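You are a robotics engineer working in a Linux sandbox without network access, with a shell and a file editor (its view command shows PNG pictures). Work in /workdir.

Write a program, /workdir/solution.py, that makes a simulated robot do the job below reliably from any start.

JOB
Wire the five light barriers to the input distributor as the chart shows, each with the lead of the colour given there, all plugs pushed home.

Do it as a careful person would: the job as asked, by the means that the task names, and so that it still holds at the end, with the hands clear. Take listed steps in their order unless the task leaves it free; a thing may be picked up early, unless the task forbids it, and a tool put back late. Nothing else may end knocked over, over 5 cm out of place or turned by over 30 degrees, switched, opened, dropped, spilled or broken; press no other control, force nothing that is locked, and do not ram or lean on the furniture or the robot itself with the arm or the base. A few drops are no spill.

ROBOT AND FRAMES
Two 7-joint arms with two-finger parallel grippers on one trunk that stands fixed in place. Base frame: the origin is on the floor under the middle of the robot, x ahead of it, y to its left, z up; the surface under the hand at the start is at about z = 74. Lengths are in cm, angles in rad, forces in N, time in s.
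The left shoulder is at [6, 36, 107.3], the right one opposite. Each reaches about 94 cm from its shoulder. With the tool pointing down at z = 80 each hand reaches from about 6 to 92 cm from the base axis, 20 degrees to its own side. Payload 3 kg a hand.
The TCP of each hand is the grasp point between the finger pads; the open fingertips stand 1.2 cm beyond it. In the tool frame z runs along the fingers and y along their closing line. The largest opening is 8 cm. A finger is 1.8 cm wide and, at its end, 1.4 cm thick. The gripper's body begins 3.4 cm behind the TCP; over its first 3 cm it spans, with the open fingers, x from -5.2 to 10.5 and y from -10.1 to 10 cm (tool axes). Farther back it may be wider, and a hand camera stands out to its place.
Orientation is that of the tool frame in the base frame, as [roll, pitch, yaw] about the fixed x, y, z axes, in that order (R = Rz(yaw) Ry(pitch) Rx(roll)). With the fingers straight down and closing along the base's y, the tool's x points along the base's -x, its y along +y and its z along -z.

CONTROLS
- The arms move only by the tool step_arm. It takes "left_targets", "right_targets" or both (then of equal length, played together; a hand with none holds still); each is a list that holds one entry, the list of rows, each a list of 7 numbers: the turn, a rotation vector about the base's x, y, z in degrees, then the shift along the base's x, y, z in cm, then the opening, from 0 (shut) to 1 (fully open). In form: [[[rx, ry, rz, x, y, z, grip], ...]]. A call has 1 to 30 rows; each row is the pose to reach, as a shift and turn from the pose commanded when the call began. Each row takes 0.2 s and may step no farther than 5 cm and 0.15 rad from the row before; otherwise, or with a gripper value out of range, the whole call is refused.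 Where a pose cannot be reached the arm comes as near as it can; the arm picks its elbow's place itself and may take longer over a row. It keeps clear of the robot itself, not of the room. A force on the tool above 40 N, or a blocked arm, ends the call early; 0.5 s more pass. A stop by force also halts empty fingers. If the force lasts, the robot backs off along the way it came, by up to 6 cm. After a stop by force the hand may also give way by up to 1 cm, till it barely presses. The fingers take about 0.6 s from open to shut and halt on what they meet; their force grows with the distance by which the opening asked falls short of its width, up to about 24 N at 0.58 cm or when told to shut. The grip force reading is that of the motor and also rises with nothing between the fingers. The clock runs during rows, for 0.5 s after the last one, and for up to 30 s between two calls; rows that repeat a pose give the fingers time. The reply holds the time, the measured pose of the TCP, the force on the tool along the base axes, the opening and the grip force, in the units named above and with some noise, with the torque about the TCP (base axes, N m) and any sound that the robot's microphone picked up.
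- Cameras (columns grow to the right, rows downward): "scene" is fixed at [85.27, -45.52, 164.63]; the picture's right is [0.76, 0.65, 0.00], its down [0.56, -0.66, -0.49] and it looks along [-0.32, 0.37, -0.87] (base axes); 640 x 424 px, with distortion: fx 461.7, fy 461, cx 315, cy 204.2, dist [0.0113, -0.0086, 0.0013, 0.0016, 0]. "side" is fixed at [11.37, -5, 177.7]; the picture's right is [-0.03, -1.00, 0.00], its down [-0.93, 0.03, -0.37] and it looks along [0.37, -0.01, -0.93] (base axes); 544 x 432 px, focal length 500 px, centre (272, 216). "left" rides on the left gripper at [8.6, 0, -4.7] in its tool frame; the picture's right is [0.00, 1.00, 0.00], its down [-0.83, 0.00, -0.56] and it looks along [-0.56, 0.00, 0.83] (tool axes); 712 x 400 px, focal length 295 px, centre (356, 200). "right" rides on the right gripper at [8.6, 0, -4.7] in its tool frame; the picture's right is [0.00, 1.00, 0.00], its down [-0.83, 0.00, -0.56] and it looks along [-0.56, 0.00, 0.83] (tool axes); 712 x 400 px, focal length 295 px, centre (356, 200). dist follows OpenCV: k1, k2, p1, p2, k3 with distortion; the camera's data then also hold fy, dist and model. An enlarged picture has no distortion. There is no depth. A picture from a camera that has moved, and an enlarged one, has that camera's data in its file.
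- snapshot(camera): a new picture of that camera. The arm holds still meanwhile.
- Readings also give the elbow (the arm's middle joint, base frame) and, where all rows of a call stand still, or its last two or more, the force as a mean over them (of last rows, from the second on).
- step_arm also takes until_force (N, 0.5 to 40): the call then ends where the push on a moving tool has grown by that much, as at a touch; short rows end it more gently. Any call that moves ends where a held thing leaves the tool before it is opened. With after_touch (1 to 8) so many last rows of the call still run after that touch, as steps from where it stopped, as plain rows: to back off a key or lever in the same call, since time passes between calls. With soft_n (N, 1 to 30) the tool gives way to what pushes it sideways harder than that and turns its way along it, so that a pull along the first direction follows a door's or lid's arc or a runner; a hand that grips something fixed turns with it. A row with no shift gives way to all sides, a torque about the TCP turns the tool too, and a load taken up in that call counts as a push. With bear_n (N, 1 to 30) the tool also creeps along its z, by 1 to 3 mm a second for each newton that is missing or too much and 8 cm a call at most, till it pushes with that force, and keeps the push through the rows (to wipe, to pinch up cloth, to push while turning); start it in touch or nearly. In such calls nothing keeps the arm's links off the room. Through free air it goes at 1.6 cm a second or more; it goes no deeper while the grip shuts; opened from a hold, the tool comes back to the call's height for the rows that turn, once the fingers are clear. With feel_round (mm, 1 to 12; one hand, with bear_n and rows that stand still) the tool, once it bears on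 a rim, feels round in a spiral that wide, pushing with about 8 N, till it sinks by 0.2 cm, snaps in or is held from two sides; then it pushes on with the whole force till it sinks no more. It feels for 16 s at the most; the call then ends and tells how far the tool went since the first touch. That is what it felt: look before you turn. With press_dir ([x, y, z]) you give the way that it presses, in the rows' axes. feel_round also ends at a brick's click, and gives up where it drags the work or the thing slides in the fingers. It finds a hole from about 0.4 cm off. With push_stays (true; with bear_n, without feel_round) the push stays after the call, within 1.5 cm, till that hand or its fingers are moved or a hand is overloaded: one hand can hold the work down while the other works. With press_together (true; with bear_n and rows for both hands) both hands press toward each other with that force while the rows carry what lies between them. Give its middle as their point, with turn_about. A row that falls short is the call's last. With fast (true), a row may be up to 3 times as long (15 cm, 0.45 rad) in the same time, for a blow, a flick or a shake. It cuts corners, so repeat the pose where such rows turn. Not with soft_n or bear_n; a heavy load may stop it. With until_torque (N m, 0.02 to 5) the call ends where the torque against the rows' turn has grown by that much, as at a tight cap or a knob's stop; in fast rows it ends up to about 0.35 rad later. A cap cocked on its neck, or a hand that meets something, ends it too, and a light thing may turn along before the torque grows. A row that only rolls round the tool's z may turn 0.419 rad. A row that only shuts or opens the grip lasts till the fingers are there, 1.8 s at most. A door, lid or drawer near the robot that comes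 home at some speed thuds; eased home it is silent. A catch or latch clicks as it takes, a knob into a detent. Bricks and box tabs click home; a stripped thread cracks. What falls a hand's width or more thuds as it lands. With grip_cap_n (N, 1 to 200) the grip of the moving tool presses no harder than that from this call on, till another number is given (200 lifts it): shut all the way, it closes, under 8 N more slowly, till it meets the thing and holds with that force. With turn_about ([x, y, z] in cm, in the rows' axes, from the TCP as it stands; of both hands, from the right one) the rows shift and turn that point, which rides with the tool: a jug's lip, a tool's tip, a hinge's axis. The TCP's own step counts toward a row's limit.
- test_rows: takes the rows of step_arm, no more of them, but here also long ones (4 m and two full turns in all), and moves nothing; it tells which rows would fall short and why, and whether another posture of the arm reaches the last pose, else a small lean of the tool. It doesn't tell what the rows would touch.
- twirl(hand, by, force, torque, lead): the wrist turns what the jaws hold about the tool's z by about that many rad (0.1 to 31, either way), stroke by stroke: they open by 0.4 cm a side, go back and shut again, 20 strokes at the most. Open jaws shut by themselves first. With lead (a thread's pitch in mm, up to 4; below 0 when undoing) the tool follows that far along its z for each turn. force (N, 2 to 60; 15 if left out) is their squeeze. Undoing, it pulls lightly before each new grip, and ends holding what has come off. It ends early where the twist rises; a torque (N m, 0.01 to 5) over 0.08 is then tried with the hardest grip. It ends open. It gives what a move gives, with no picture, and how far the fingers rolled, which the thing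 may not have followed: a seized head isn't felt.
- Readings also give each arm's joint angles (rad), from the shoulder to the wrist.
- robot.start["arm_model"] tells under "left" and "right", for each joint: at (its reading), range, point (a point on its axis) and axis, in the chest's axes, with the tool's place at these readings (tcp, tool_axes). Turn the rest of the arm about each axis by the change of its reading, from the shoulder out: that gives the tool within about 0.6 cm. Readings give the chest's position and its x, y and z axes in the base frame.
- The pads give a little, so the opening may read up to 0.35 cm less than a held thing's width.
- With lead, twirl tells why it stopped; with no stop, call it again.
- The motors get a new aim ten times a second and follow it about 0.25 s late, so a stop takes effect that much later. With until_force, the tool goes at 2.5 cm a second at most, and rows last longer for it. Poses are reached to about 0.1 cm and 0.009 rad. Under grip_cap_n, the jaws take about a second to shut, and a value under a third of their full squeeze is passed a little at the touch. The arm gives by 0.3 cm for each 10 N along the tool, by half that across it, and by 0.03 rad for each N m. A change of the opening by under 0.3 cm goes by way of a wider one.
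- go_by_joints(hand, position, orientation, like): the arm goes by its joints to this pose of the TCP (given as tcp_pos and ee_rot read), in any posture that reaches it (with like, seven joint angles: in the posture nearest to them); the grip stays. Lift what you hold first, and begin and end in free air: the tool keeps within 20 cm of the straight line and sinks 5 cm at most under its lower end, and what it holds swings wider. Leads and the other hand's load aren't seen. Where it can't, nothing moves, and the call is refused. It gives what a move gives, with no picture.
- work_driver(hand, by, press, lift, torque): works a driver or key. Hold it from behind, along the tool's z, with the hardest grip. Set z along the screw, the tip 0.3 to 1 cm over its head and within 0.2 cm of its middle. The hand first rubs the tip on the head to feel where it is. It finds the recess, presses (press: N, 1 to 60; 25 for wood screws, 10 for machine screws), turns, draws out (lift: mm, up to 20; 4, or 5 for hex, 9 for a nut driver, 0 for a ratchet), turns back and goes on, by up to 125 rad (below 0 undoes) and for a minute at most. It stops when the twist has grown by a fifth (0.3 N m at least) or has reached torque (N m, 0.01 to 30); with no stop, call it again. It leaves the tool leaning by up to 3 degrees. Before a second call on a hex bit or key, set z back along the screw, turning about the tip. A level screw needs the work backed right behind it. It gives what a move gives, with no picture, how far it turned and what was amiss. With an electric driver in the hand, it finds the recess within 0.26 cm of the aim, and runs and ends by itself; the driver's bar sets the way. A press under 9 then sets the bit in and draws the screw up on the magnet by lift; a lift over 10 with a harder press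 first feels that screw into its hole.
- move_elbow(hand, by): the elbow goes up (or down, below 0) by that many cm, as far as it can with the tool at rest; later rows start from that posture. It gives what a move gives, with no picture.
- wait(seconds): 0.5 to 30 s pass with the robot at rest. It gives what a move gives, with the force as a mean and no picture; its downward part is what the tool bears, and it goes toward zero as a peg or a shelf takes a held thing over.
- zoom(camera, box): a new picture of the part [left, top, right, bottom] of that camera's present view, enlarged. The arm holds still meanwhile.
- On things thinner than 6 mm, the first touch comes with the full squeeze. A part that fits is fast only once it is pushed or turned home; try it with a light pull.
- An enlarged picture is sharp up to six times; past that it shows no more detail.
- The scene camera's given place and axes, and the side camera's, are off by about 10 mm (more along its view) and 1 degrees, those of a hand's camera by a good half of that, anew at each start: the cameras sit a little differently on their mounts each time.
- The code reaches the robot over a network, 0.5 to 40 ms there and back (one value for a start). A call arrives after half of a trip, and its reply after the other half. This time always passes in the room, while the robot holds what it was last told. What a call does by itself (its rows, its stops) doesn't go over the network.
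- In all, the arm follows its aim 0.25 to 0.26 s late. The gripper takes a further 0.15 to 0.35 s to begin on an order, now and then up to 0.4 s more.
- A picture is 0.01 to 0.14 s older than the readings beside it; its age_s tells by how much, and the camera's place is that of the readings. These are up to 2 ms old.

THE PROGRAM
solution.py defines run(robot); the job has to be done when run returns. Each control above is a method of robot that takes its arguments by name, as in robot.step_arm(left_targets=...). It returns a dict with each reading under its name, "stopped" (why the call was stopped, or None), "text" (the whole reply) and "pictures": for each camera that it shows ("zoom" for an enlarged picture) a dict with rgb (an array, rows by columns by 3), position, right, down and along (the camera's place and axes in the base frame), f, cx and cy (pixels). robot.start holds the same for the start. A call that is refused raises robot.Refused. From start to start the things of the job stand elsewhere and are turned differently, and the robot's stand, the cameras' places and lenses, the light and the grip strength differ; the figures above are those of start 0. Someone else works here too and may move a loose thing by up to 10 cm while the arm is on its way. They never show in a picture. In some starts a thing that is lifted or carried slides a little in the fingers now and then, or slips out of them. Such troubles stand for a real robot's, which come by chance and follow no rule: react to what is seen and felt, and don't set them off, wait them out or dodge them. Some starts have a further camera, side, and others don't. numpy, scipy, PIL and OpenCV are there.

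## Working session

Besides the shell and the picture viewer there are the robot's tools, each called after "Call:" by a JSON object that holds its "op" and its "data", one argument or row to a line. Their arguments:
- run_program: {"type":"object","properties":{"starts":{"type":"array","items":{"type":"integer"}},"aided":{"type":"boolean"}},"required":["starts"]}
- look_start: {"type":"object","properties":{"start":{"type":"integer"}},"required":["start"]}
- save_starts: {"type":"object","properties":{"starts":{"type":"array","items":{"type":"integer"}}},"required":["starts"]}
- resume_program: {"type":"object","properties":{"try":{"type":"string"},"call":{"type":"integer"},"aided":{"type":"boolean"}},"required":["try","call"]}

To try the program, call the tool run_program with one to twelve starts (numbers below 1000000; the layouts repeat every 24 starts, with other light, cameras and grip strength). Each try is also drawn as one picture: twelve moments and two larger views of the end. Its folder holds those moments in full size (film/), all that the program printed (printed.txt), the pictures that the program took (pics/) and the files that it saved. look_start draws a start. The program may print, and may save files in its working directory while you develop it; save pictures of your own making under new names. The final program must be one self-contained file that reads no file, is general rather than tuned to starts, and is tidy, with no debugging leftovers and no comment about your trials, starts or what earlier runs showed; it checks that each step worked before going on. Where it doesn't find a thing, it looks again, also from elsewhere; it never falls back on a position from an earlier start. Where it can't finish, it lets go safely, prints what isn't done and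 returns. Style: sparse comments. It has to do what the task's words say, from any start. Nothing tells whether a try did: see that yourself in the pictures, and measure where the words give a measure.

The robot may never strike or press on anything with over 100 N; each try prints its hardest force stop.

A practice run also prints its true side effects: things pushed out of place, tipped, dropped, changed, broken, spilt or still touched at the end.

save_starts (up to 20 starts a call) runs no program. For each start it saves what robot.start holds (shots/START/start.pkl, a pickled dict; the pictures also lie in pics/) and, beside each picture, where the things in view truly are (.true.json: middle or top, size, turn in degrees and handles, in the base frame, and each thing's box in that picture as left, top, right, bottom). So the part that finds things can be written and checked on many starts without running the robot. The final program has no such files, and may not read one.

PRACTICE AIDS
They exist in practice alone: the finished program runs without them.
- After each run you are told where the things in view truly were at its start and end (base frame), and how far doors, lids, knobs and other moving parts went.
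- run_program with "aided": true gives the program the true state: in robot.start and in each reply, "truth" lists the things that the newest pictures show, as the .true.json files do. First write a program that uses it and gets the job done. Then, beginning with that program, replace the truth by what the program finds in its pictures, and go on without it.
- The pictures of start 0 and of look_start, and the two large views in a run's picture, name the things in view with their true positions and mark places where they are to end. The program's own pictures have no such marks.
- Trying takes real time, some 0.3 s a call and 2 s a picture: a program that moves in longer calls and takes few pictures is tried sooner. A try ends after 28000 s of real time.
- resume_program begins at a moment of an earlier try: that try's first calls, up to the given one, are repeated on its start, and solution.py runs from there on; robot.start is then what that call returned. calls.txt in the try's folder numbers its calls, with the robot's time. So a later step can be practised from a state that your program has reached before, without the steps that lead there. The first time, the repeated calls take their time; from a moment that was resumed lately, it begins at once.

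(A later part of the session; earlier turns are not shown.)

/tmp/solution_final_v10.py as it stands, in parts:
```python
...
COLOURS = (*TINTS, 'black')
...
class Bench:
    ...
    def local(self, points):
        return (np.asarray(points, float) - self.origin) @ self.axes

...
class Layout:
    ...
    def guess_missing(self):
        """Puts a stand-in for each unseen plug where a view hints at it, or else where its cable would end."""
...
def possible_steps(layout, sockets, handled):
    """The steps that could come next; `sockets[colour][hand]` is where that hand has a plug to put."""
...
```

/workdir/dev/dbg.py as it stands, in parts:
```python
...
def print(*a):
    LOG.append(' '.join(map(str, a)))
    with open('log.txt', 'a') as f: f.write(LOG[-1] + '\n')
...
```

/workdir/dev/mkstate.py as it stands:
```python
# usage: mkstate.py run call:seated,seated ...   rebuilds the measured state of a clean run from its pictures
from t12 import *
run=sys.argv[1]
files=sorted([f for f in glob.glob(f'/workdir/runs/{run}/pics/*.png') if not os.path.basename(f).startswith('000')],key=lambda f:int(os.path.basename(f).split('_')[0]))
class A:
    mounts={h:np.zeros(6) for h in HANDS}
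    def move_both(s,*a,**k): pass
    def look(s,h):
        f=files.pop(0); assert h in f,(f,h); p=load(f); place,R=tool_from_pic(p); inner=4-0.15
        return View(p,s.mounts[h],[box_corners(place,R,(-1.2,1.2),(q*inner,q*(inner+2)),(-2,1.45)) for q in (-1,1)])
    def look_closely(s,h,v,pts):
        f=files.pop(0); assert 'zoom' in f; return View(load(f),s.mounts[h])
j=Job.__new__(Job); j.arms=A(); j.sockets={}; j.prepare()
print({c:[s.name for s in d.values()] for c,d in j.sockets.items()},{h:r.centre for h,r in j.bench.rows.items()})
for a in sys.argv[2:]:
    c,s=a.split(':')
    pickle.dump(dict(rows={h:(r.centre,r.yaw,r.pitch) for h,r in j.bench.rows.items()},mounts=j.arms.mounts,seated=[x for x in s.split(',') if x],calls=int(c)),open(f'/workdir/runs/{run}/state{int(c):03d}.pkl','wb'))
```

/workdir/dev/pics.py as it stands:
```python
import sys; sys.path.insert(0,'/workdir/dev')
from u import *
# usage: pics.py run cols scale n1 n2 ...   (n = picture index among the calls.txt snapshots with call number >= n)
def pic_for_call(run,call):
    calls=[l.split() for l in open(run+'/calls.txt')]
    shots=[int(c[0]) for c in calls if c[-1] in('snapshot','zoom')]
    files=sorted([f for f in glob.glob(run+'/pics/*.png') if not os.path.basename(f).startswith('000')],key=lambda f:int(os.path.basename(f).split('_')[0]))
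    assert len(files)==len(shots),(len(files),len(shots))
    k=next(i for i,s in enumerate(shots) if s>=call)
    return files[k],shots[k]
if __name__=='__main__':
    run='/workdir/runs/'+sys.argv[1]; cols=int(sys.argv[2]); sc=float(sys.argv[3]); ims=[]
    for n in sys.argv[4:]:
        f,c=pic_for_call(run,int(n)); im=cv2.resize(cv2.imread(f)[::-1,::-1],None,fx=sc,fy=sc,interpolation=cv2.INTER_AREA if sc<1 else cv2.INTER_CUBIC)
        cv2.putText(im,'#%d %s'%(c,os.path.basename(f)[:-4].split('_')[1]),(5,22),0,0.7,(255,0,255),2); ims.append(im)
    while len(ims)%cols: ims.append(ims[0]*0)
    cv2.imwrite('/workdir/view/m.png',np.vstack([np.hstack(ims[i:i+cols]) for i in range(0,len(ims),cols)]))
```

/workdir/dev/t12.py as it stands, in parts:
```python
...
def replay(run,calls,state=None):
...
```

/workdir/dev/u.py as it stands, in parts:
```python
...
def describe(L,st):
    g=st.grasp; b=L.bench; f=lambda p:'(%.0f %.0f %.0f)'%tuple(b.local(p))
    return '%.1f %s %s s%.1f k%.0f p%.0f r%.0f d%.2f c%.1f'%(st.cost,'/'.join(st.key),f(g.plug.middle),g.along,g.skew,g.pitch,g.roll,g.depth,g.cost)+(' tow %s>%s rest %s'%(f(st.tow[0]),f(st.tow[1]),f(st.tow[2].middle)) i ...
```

View /workdir/runs/037_start139/film.png

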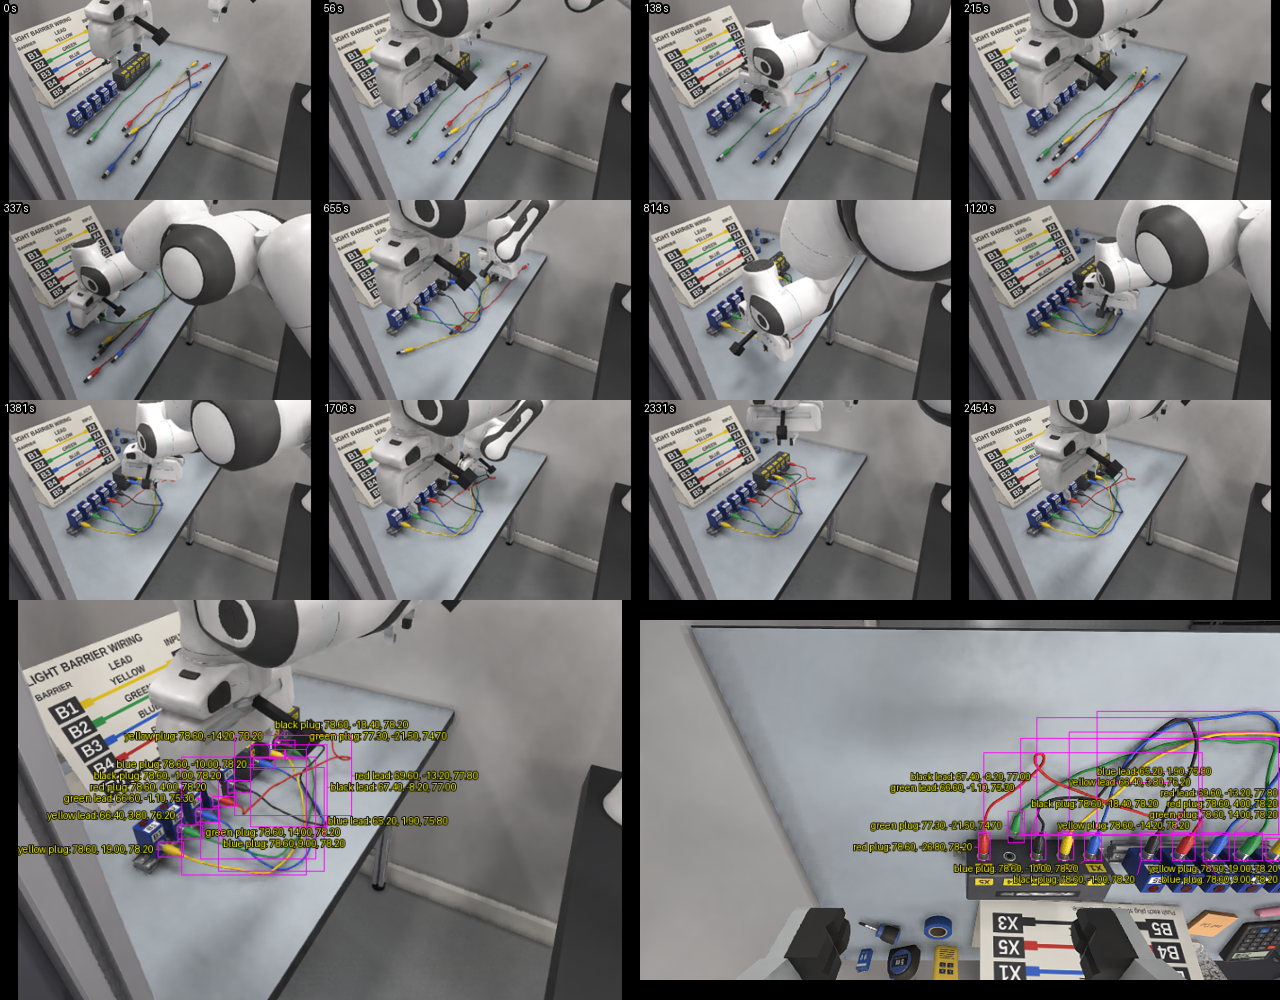

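```bash
cd /workdir; python3 dev/pics.py 037_start139 3 0.85 30 52 93 113 133 152 178 200 228 251 275 352 379 406 429; cp view/m.png view/a.png; python3 dev/pics.py 037_start139 3 0.85 454 487 512 537 563 594 620 664 700 727 754 776 874 996 1406; cp view/m.png view/b.png
```

```text
(no output)
```

View /workdir/view/a.png

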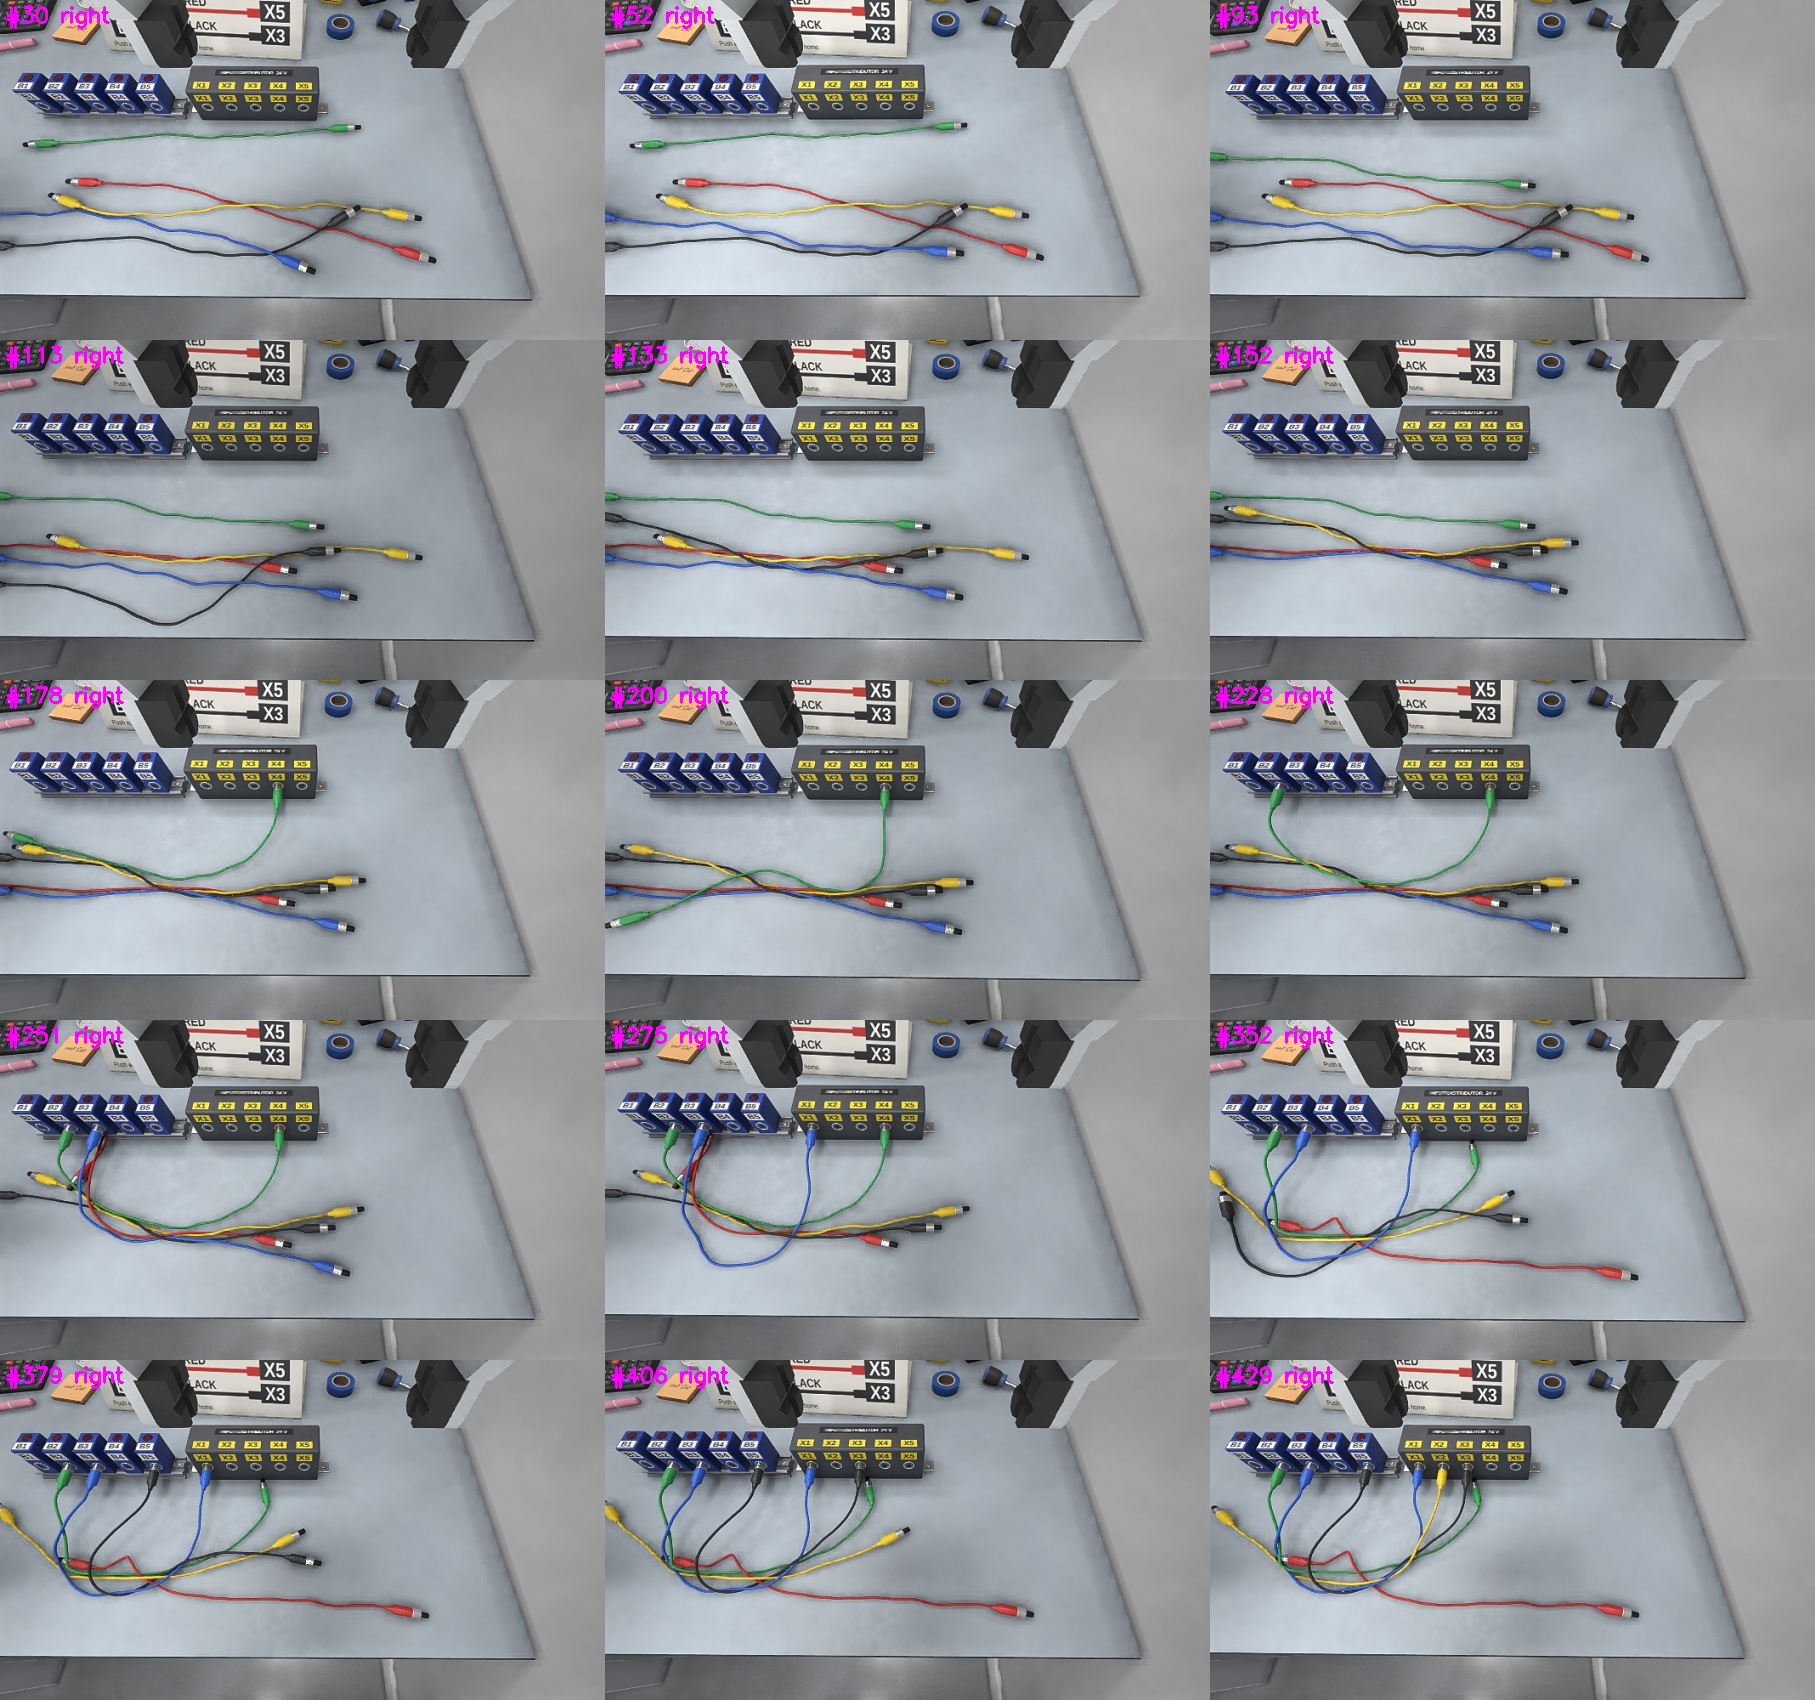

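View /workdir/view/b.png

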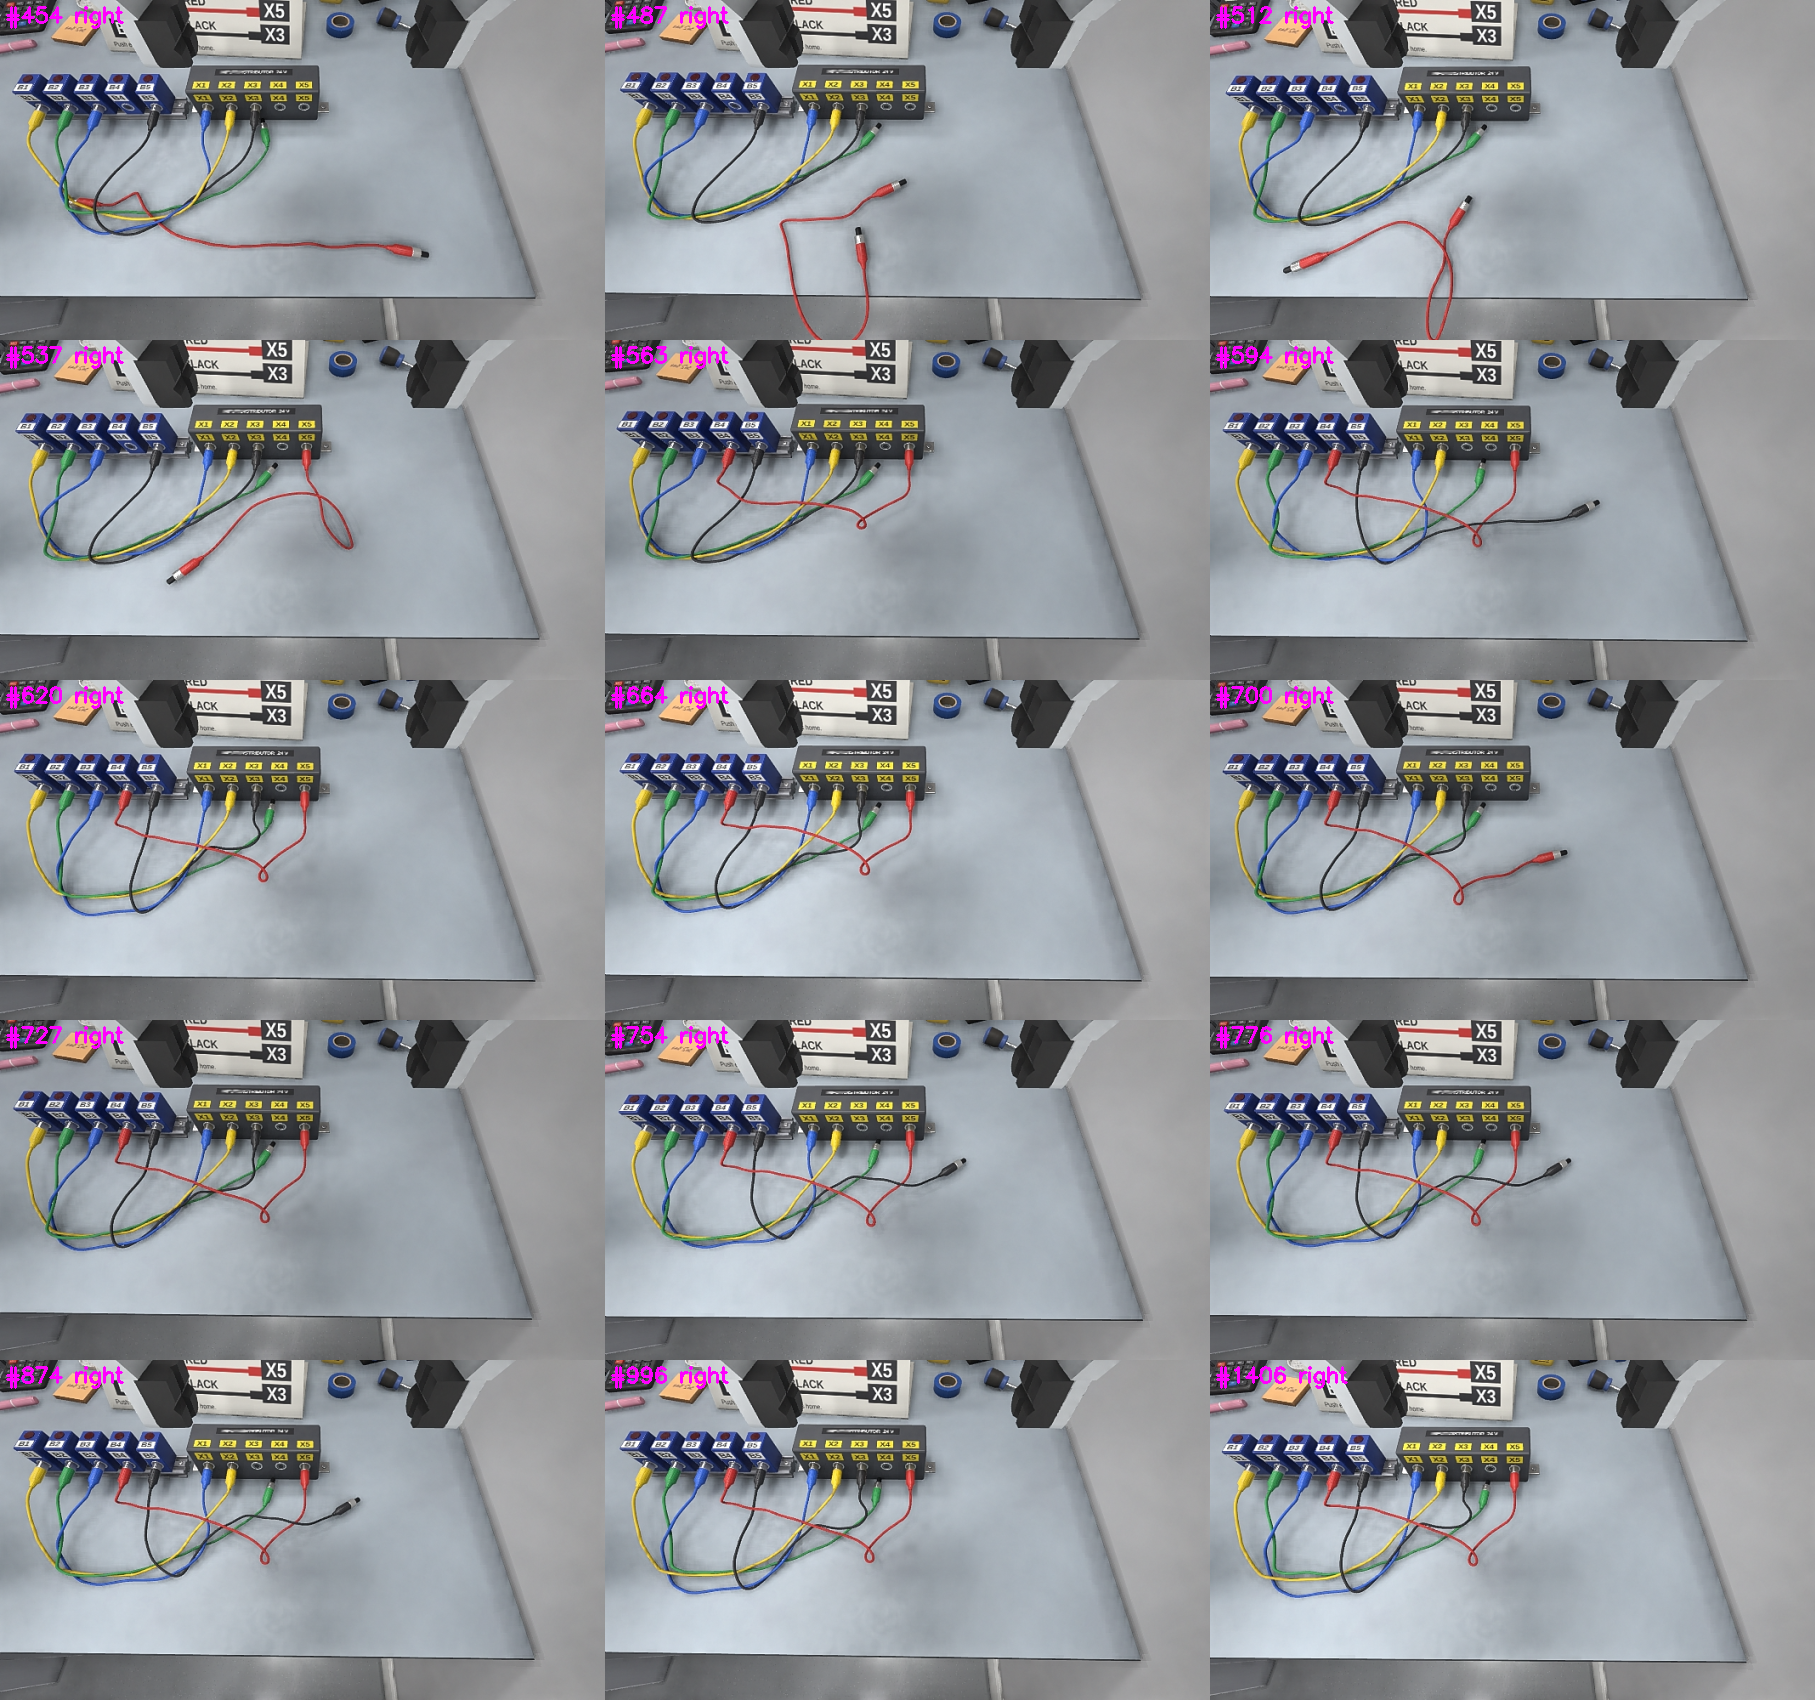

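```bash
cd /workdir/dev; python3 mkstate.py 037_start139 175:X4 225:X4,B2 272:X4,B2,B3,X1 349:B2,B3,X1 376:B2,B3,X1,B5 403:B2,B3,X1,B5,X3 451:B2,B3,X1,B5,X3,X2,B1 560:B2,B3,X1,B5,X3,X2,B1,X5,B4 617:B2,B3,X1,B5,X3,X2,B1,X5,B4 1403:B2,B3,X1,B5,X3,X2,B1,X5,B4
cat > t23.py <<'E'
import sys,importlib.util
if len(sys.argv)>1 and sys.argv[1].endswith('.py'):
    spec=importlib.util.spec_from_file_location('core',sys.argv.pop(1)); m=importlib.util.module_from_spec(spec); sys.modules['core']=m; spec.loader.exec_module(m)
from t12 import *
run=sys.argv[1]
for c in sys.argv[2:]:
    L,socks,V=replay(run,list(map(int,c.split(',')))); L.guess_missing(); print('==',c,[(p.colour,L.bench.local(p.middle)[:2].round(1).tolist(),round(p.yaw),round(p.quality,2)) for p in L.loose if p.colour=='green'])
    for st in sorted(possible_steps(L,socks,set(COLOURS)),key=lambda s:s.cost)[:3]: print('  ',describe(L,st))
E
A="177,178,181 227,228,231 274,275,278 351,352,355 378,379 405,406 562,563,566"
(python3 t23.py /tmp/solution_final_v9.py 037_start139 $A > /tmp/o9.txt &  python3 t23.py /tmp/solution_final_v10.py 037_start139 $A > /tmp/o10.txt; wait); echo V9; cat /tmp/o9.txt; echo V10; cat /tmp/o10.txt; sed -n 1,82p ../src/g_grasps.py
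```

```text
{'yellow': ['B1', 'X2'], 'green': ['B2', 'X4'], 'blue': ['B3', 'X1'], 'red': ['B4', 'X5'], 'black': ['B5', 'X3']} {'left': array([80.03,  8.93, 78.14]), 'right': array([ 79.92, -18.27,  78.08])}
V9
== 177,178,181 [('green', [-8.6, 26.3], 72, 0.82)]
   8.4 green/left/lay (-9 26 1) s1.1 k20 p12 r0 d0.68 c3.1 to (-22 22 2) 101
   17.4 blue/left/seat (-18 26 1) s3.7 k10 p0 r0 d0.68 c0.4
   18.0 blue/right/seat (-23 -26 1) s3.7 k0 p0 r0 d0.68 c0.0
== 227,228,231 []
   17.7 blue/left/seat (-18 26 1) s3.7 k0 p0 r0 d0.96 c1.4
   18.0 blue/right/seat (-23 -26 1) s3.7 k0 p0 r0 d0.68 c0.0
   21.8 black/right/seat (-18 -24 1) s3.7 k0 p0 r0 d0.96 c1.4
== 274,275,278 []
   12.2 red/left/lay (-7 16 1) s2.7 k180 p0 r0 d0.96 c12.5 to (-18 17 2) -15
   14.8 red/right/spread (-19 -17 1) s3.5 k0 p0 r0 d0.96 c1.9 tow (-20 -19 28)>(-27 -36 28) rest (-13 1 1)
   19.6 red/right/pull (-19 3 0) s0.0 k0 p0 r0 d1.03 c4.5 tow (-14 -2 7)>(-21 -18 7) rest (-13 2 1)
== 351,352,355 [('green', [-3.6, -14.9], 14, 0.62)]
   19.1 black/left/seat (-14 25 1) s3.7 k0 p-9 r0 d0.68 c4.4
   21.4 black/right/seat (-15 -21 1) s3.0 k0 p-5 r0 d0.68 c0.7
   22.5 yellow/right/lay (-12 -19 1) s1.9 k0 p-12 r0 d0.68 c1.7 to (-19 -25 2) -102
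== 378,379 [('green', [-3.7, -14.9], 15, 0.63)]
   18.5 yellow/right/seat (-12 -19 1) s3.4 k32 p0 r0 d0.68 c1.5
   19.3 black/right/seat (-16 -21 1) s3.7 k0 p0 r0 d0.68 c0.1
   21.7 green/left/pull (-18 9 0) s0.0 k0 p0 r0 d1.03 c4.1 tow (-13 4 13)>(-23 22 13) rest (-12 2 1)
== 405,406 [('green', [-3.7, -14.9], 13, 0.63)]
   16.6 yellow/right/seat (-12 -19 1) s3.7 k0 p0 r4 d0.68 c0.2
   19.6 green/left/pull (-18 8 0) s0.0 k0 p0 r0 d1.03 c4.3 tow (-14 6 7)>(-24 24 7) rest (-12 2 1)
   21.9 yellow/left/seat (-8 30 1) s3.7 k-20 p-9 r0 d0.68 c1.2
== 562,563,566 [('green', [-4.4, -14.5], -32, 0.88)]
   21.8 black/right/lay (-2 -14 4) s3.7 k0 p0 r0 d0.60 c0.0 to (-10 -34 1) -83
V10
== 177,178,181 [('green', [-8.6, 26.3], 72, 0.82)]
   8.4 green/left/lay (-9 26 1) s1.1 k20 p12 r0 d0.68 c3.1 to (-22 22 2) 101
   17.4 blue/left/seat (-18 26 1) s3.7 k10 p0 r0 d0.68 c0.4
   18.0 blue/right/seat (-23 -26 1) s3.7 k0 p0 r0 d0.68 c0.0
== 227,228,231 []
   17.7 blue/left/seat (-18 26 1) s3.7 k0 p0 r0 d0.96 c1.4
   18.0 blue/right/seat (-23 -26 1) s3.7 k0 p0 r0 d0.68 c0.0
   21.8 black/right/seat (-18 -24 1) s3.7 k0 p0 r0 d0.96 c1.4
== 274,275,278 []
   12.2 red/left/lay (-7 16 1) s2.7 k180 p0 r0 d0.96 c12.5 to (-18 17 2) -15
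   14.8 red/right/spread (-19 -17 1) s3.5 k0 p0 r0 d0.96 c1.9 tow (-20 -19 28)>(-27 -36 28) rest (-13 1 1)
   19.6 red/right/pull (-19 3 0) s0.0 k0 p0 r0 d1.03 c4.5 tow (-14 -2 7)>(-21 -18 7) rest (-13 2 1)
== 351,352,355 [('green', [-3.6, -14.9], 14, 0.62)]
   19.1 black/left/seat (-14 25 1) s3.7 k0 p-9 r0 d0.68 c4.4
   21.4 black/right/seat (-15 -21 1) s3.0 k0 p-5 r0 d0.68 c0.7
   22.5 yellow/right/lay (-12 -19 1) s1.9 k0 p-12 r0 d0.68 c1.7 to (-19 -25 2) -102
== 378,379 [('green', [-3.7, -14.9], 15, 0.63)]
   18.5 yellow/right/seat (-12 -19 1) s3.4 k32 p0 r0 d0.68 c1.5
   19.3 black/right/seat (-16 -21 1) s3.7 k0 p0 r0 d0.68 c0.1
   21.7 green/left/pull (-18 9 0) s0.0 k0 p0 r0 d1.03 c4.1 tow (-13 4 13)>(-23 22 13) rest (-12 2 1)
== 405,406 [('green', [-3.7, -14.9], 13, 0.63)]
   16.6 yellow/right/seat (-12 -19 1) s3.7 k0 p0 r4 d0.68 c0.2
   19.6 green/left/pull (-18 8 0) s0.0 k0 p0 r0 d1.03 c4.3 tow (-14 6 7)>(-24 24 7) rest (-12 2 1)
   21.9 yellow/left/seat (-8 30 1) s3.7 k-20 p-9 r0 d0.68 c1.2
== 562,563,566 [('green', [-4.4, -14.5], -32, 0.88)]
   21.8 black/right/lay (-2 -14 4) s3.7 k0 p0 r0 d0.60 c0.0 to (-10 -34 1) -83


# ---------------------------------------------------------------- grasps

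FINGER_END, FINGER_THICKNESS, FINGER_HALF_WIDTH = 1.2, 1.4, 0.9
TANGLE_COST = 10.0
OVERREACH = 13.0
SEATING_PITCHES = (0, 4, -5, -9, -13, -16)
SHOULDERS = {hand: np.array([6.0, 36.0 * SIDE[hand], 107.3]) for hand in HANDS}
# The undersides of gripper body, bracket and camera, and a finger from its pad outward (tool axes).
BODY_POINTS = np.vstack([combinations((-2.2, -0.8, 0.8, 2.2), np.linspace(-10.4, 10.4, 19), [-3.4]),
                         combinations((-3.4, 3.4), np.linspace(-10.4, 10.4, 15), [-4.5]),
                         combinations((-5.5, -4.4, 5), (-2.2, 0, 2.2), [-4.5]),
                         combinations((6.4, 7.9, 9.4, 10.8), (-2.5, -0.8, 0.8, 2.5), [-3.3])])
FINGER_POINTS = np.vstack([combinations((-FINGER_HALF_WIDTH, 0, FINGER_HALF_WIDTH), (0, 0.7, FINGER_THICKNESS),
                                        [FINGER_END]), combinations((-1.1, 1.1), (0.5, 2.2), [-1.0])])


def arm_strain(hand, places, angles):
    """Zero for an easy pose, more as the wrist twists, infinite out of reach; also the yaw to go by."""
    wrist = places - 21 * tool_axes(angles)[..., 2] - SHOULDERS[hand]
    bearing = yaw_of(wrist)
    twist = wrap(SIDE[hand] * (angles[..., 0] - bearing) + 45) - 45
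    within = (np.linalg.norm(wrist, axis=-1) < 79.2) & (twist < 124) & (twist > -195)
    strain = 0.06 * beyond(twist, 110) + 0.02 * beyond(-twist, 90)
    return np.where(within, strain, np.inf), bearing + SIDE[hand] * twist


def clearances(bench, heights, places, angles, openings):
    """How far the gripper's body and its fingers stay above what is under them."""
    axes = np.swapaxes(tool_axes(angles), 1, 2)
    finger = FINGER_POINTS + 0.5 * np.multiply.outer(openings, [0, 1, 0])[:, None]
    heights = cv2.dilate(heights, np.ones((3, 3), np.uint8))
    gaps = []
    for points in (BODY_POINTS[None], np.concatenate([finger, finger * [1, -1, 1]], axis=1)):
        points = places[:, None] + points @ axes
        gaps.append((points[..., 2] - TABLE - heights[bench.index(points)]).min(axis=1))
    return gaps


class Grasp:
    """How a hand takes a plug, or a piece of cable: where along it, how far off square and how deep."""

    def __init__(self, hand, plug, along, skew, pitch, roll, depth, opening, cost=0.0, on_cable=False):
        self.hand, self.plug, self.along, self.opening = hand, plug, along, opening
        self.skew, self.pitch, self.roll, self.depth = skew, pitch, roll, depth
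        self.cost, self.on_cable = cost, on_cable
        self.tangled = cost >= TANGLE_COST
        self.reversal = 180 if abs(skew) > 90 else 0
        self.refuge = None

    def pose(self, plug, skew, roll):
        angles = np.array([plug.yaw + skew, self.pitch, roll])
        place = plug.at(self.along) - self.depth * tool_axes(angles)[:, 2]
        return Pose(place, arm_strain(self.hand, place, angles)[1], self.pitch, roll)

    def taking_pose(self):
        return self.pose(self.plug, self.skew, self.roll)

    def short_of(self, pose, distance):
        """The pose from which the held plug has that far to go, nose first."""
        return pose.shifted(-distance * heading(pose.angles[0] + self.reversal))

    def seating_pose(self, socket):
        """The pose at which the plug, squared by the fingers, is home."""
        return self.pose(socket, 0, 0)


def grasp_costs(layout, heights, hand, colour, points, yaws, options, radius):
    """Costs and openings for taking a round thing at these points, with options of skew, pitch, roll and depth."""
    skew, pitch, roll, depth = options.T
    angles = np.column_stack([yaws + skew, pitch, roll])
    axes = tool_axes(angles)
    places = points - depth[:, None] * axes[..., 2]
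    slant = np.radians(np.abs(wrap(2 * skew) / 2))
    openings = 2 * radius / np.cos(slant) + 2 * FINGER_HALF_WIDTH * np.tan(slant) + 0.9
    body, fingers = clearances(layout.bench, heights, places, angles, openings)
    lengthwise = np.array([-1.05, -0.7, -0.35, 0, 0.35, 0.7, 1.05])[:, None, None] * heading(angles[:, 0])
    across = np.linspace(-1, 1, 25)[:, None] * (openings / 2 + FINGER_THICKNESS + 0.1)
    swept = layout.bench.index(points + lengthwise[:, None] + across[..., None] * heading(angles[:, 0] + 90))
    foreign = layout.foreign[colour][swept]
    beside = (layout.any_cable[swept] if radius == PLUG_RADIUS else foreign).max(axis=(0, 1))
```

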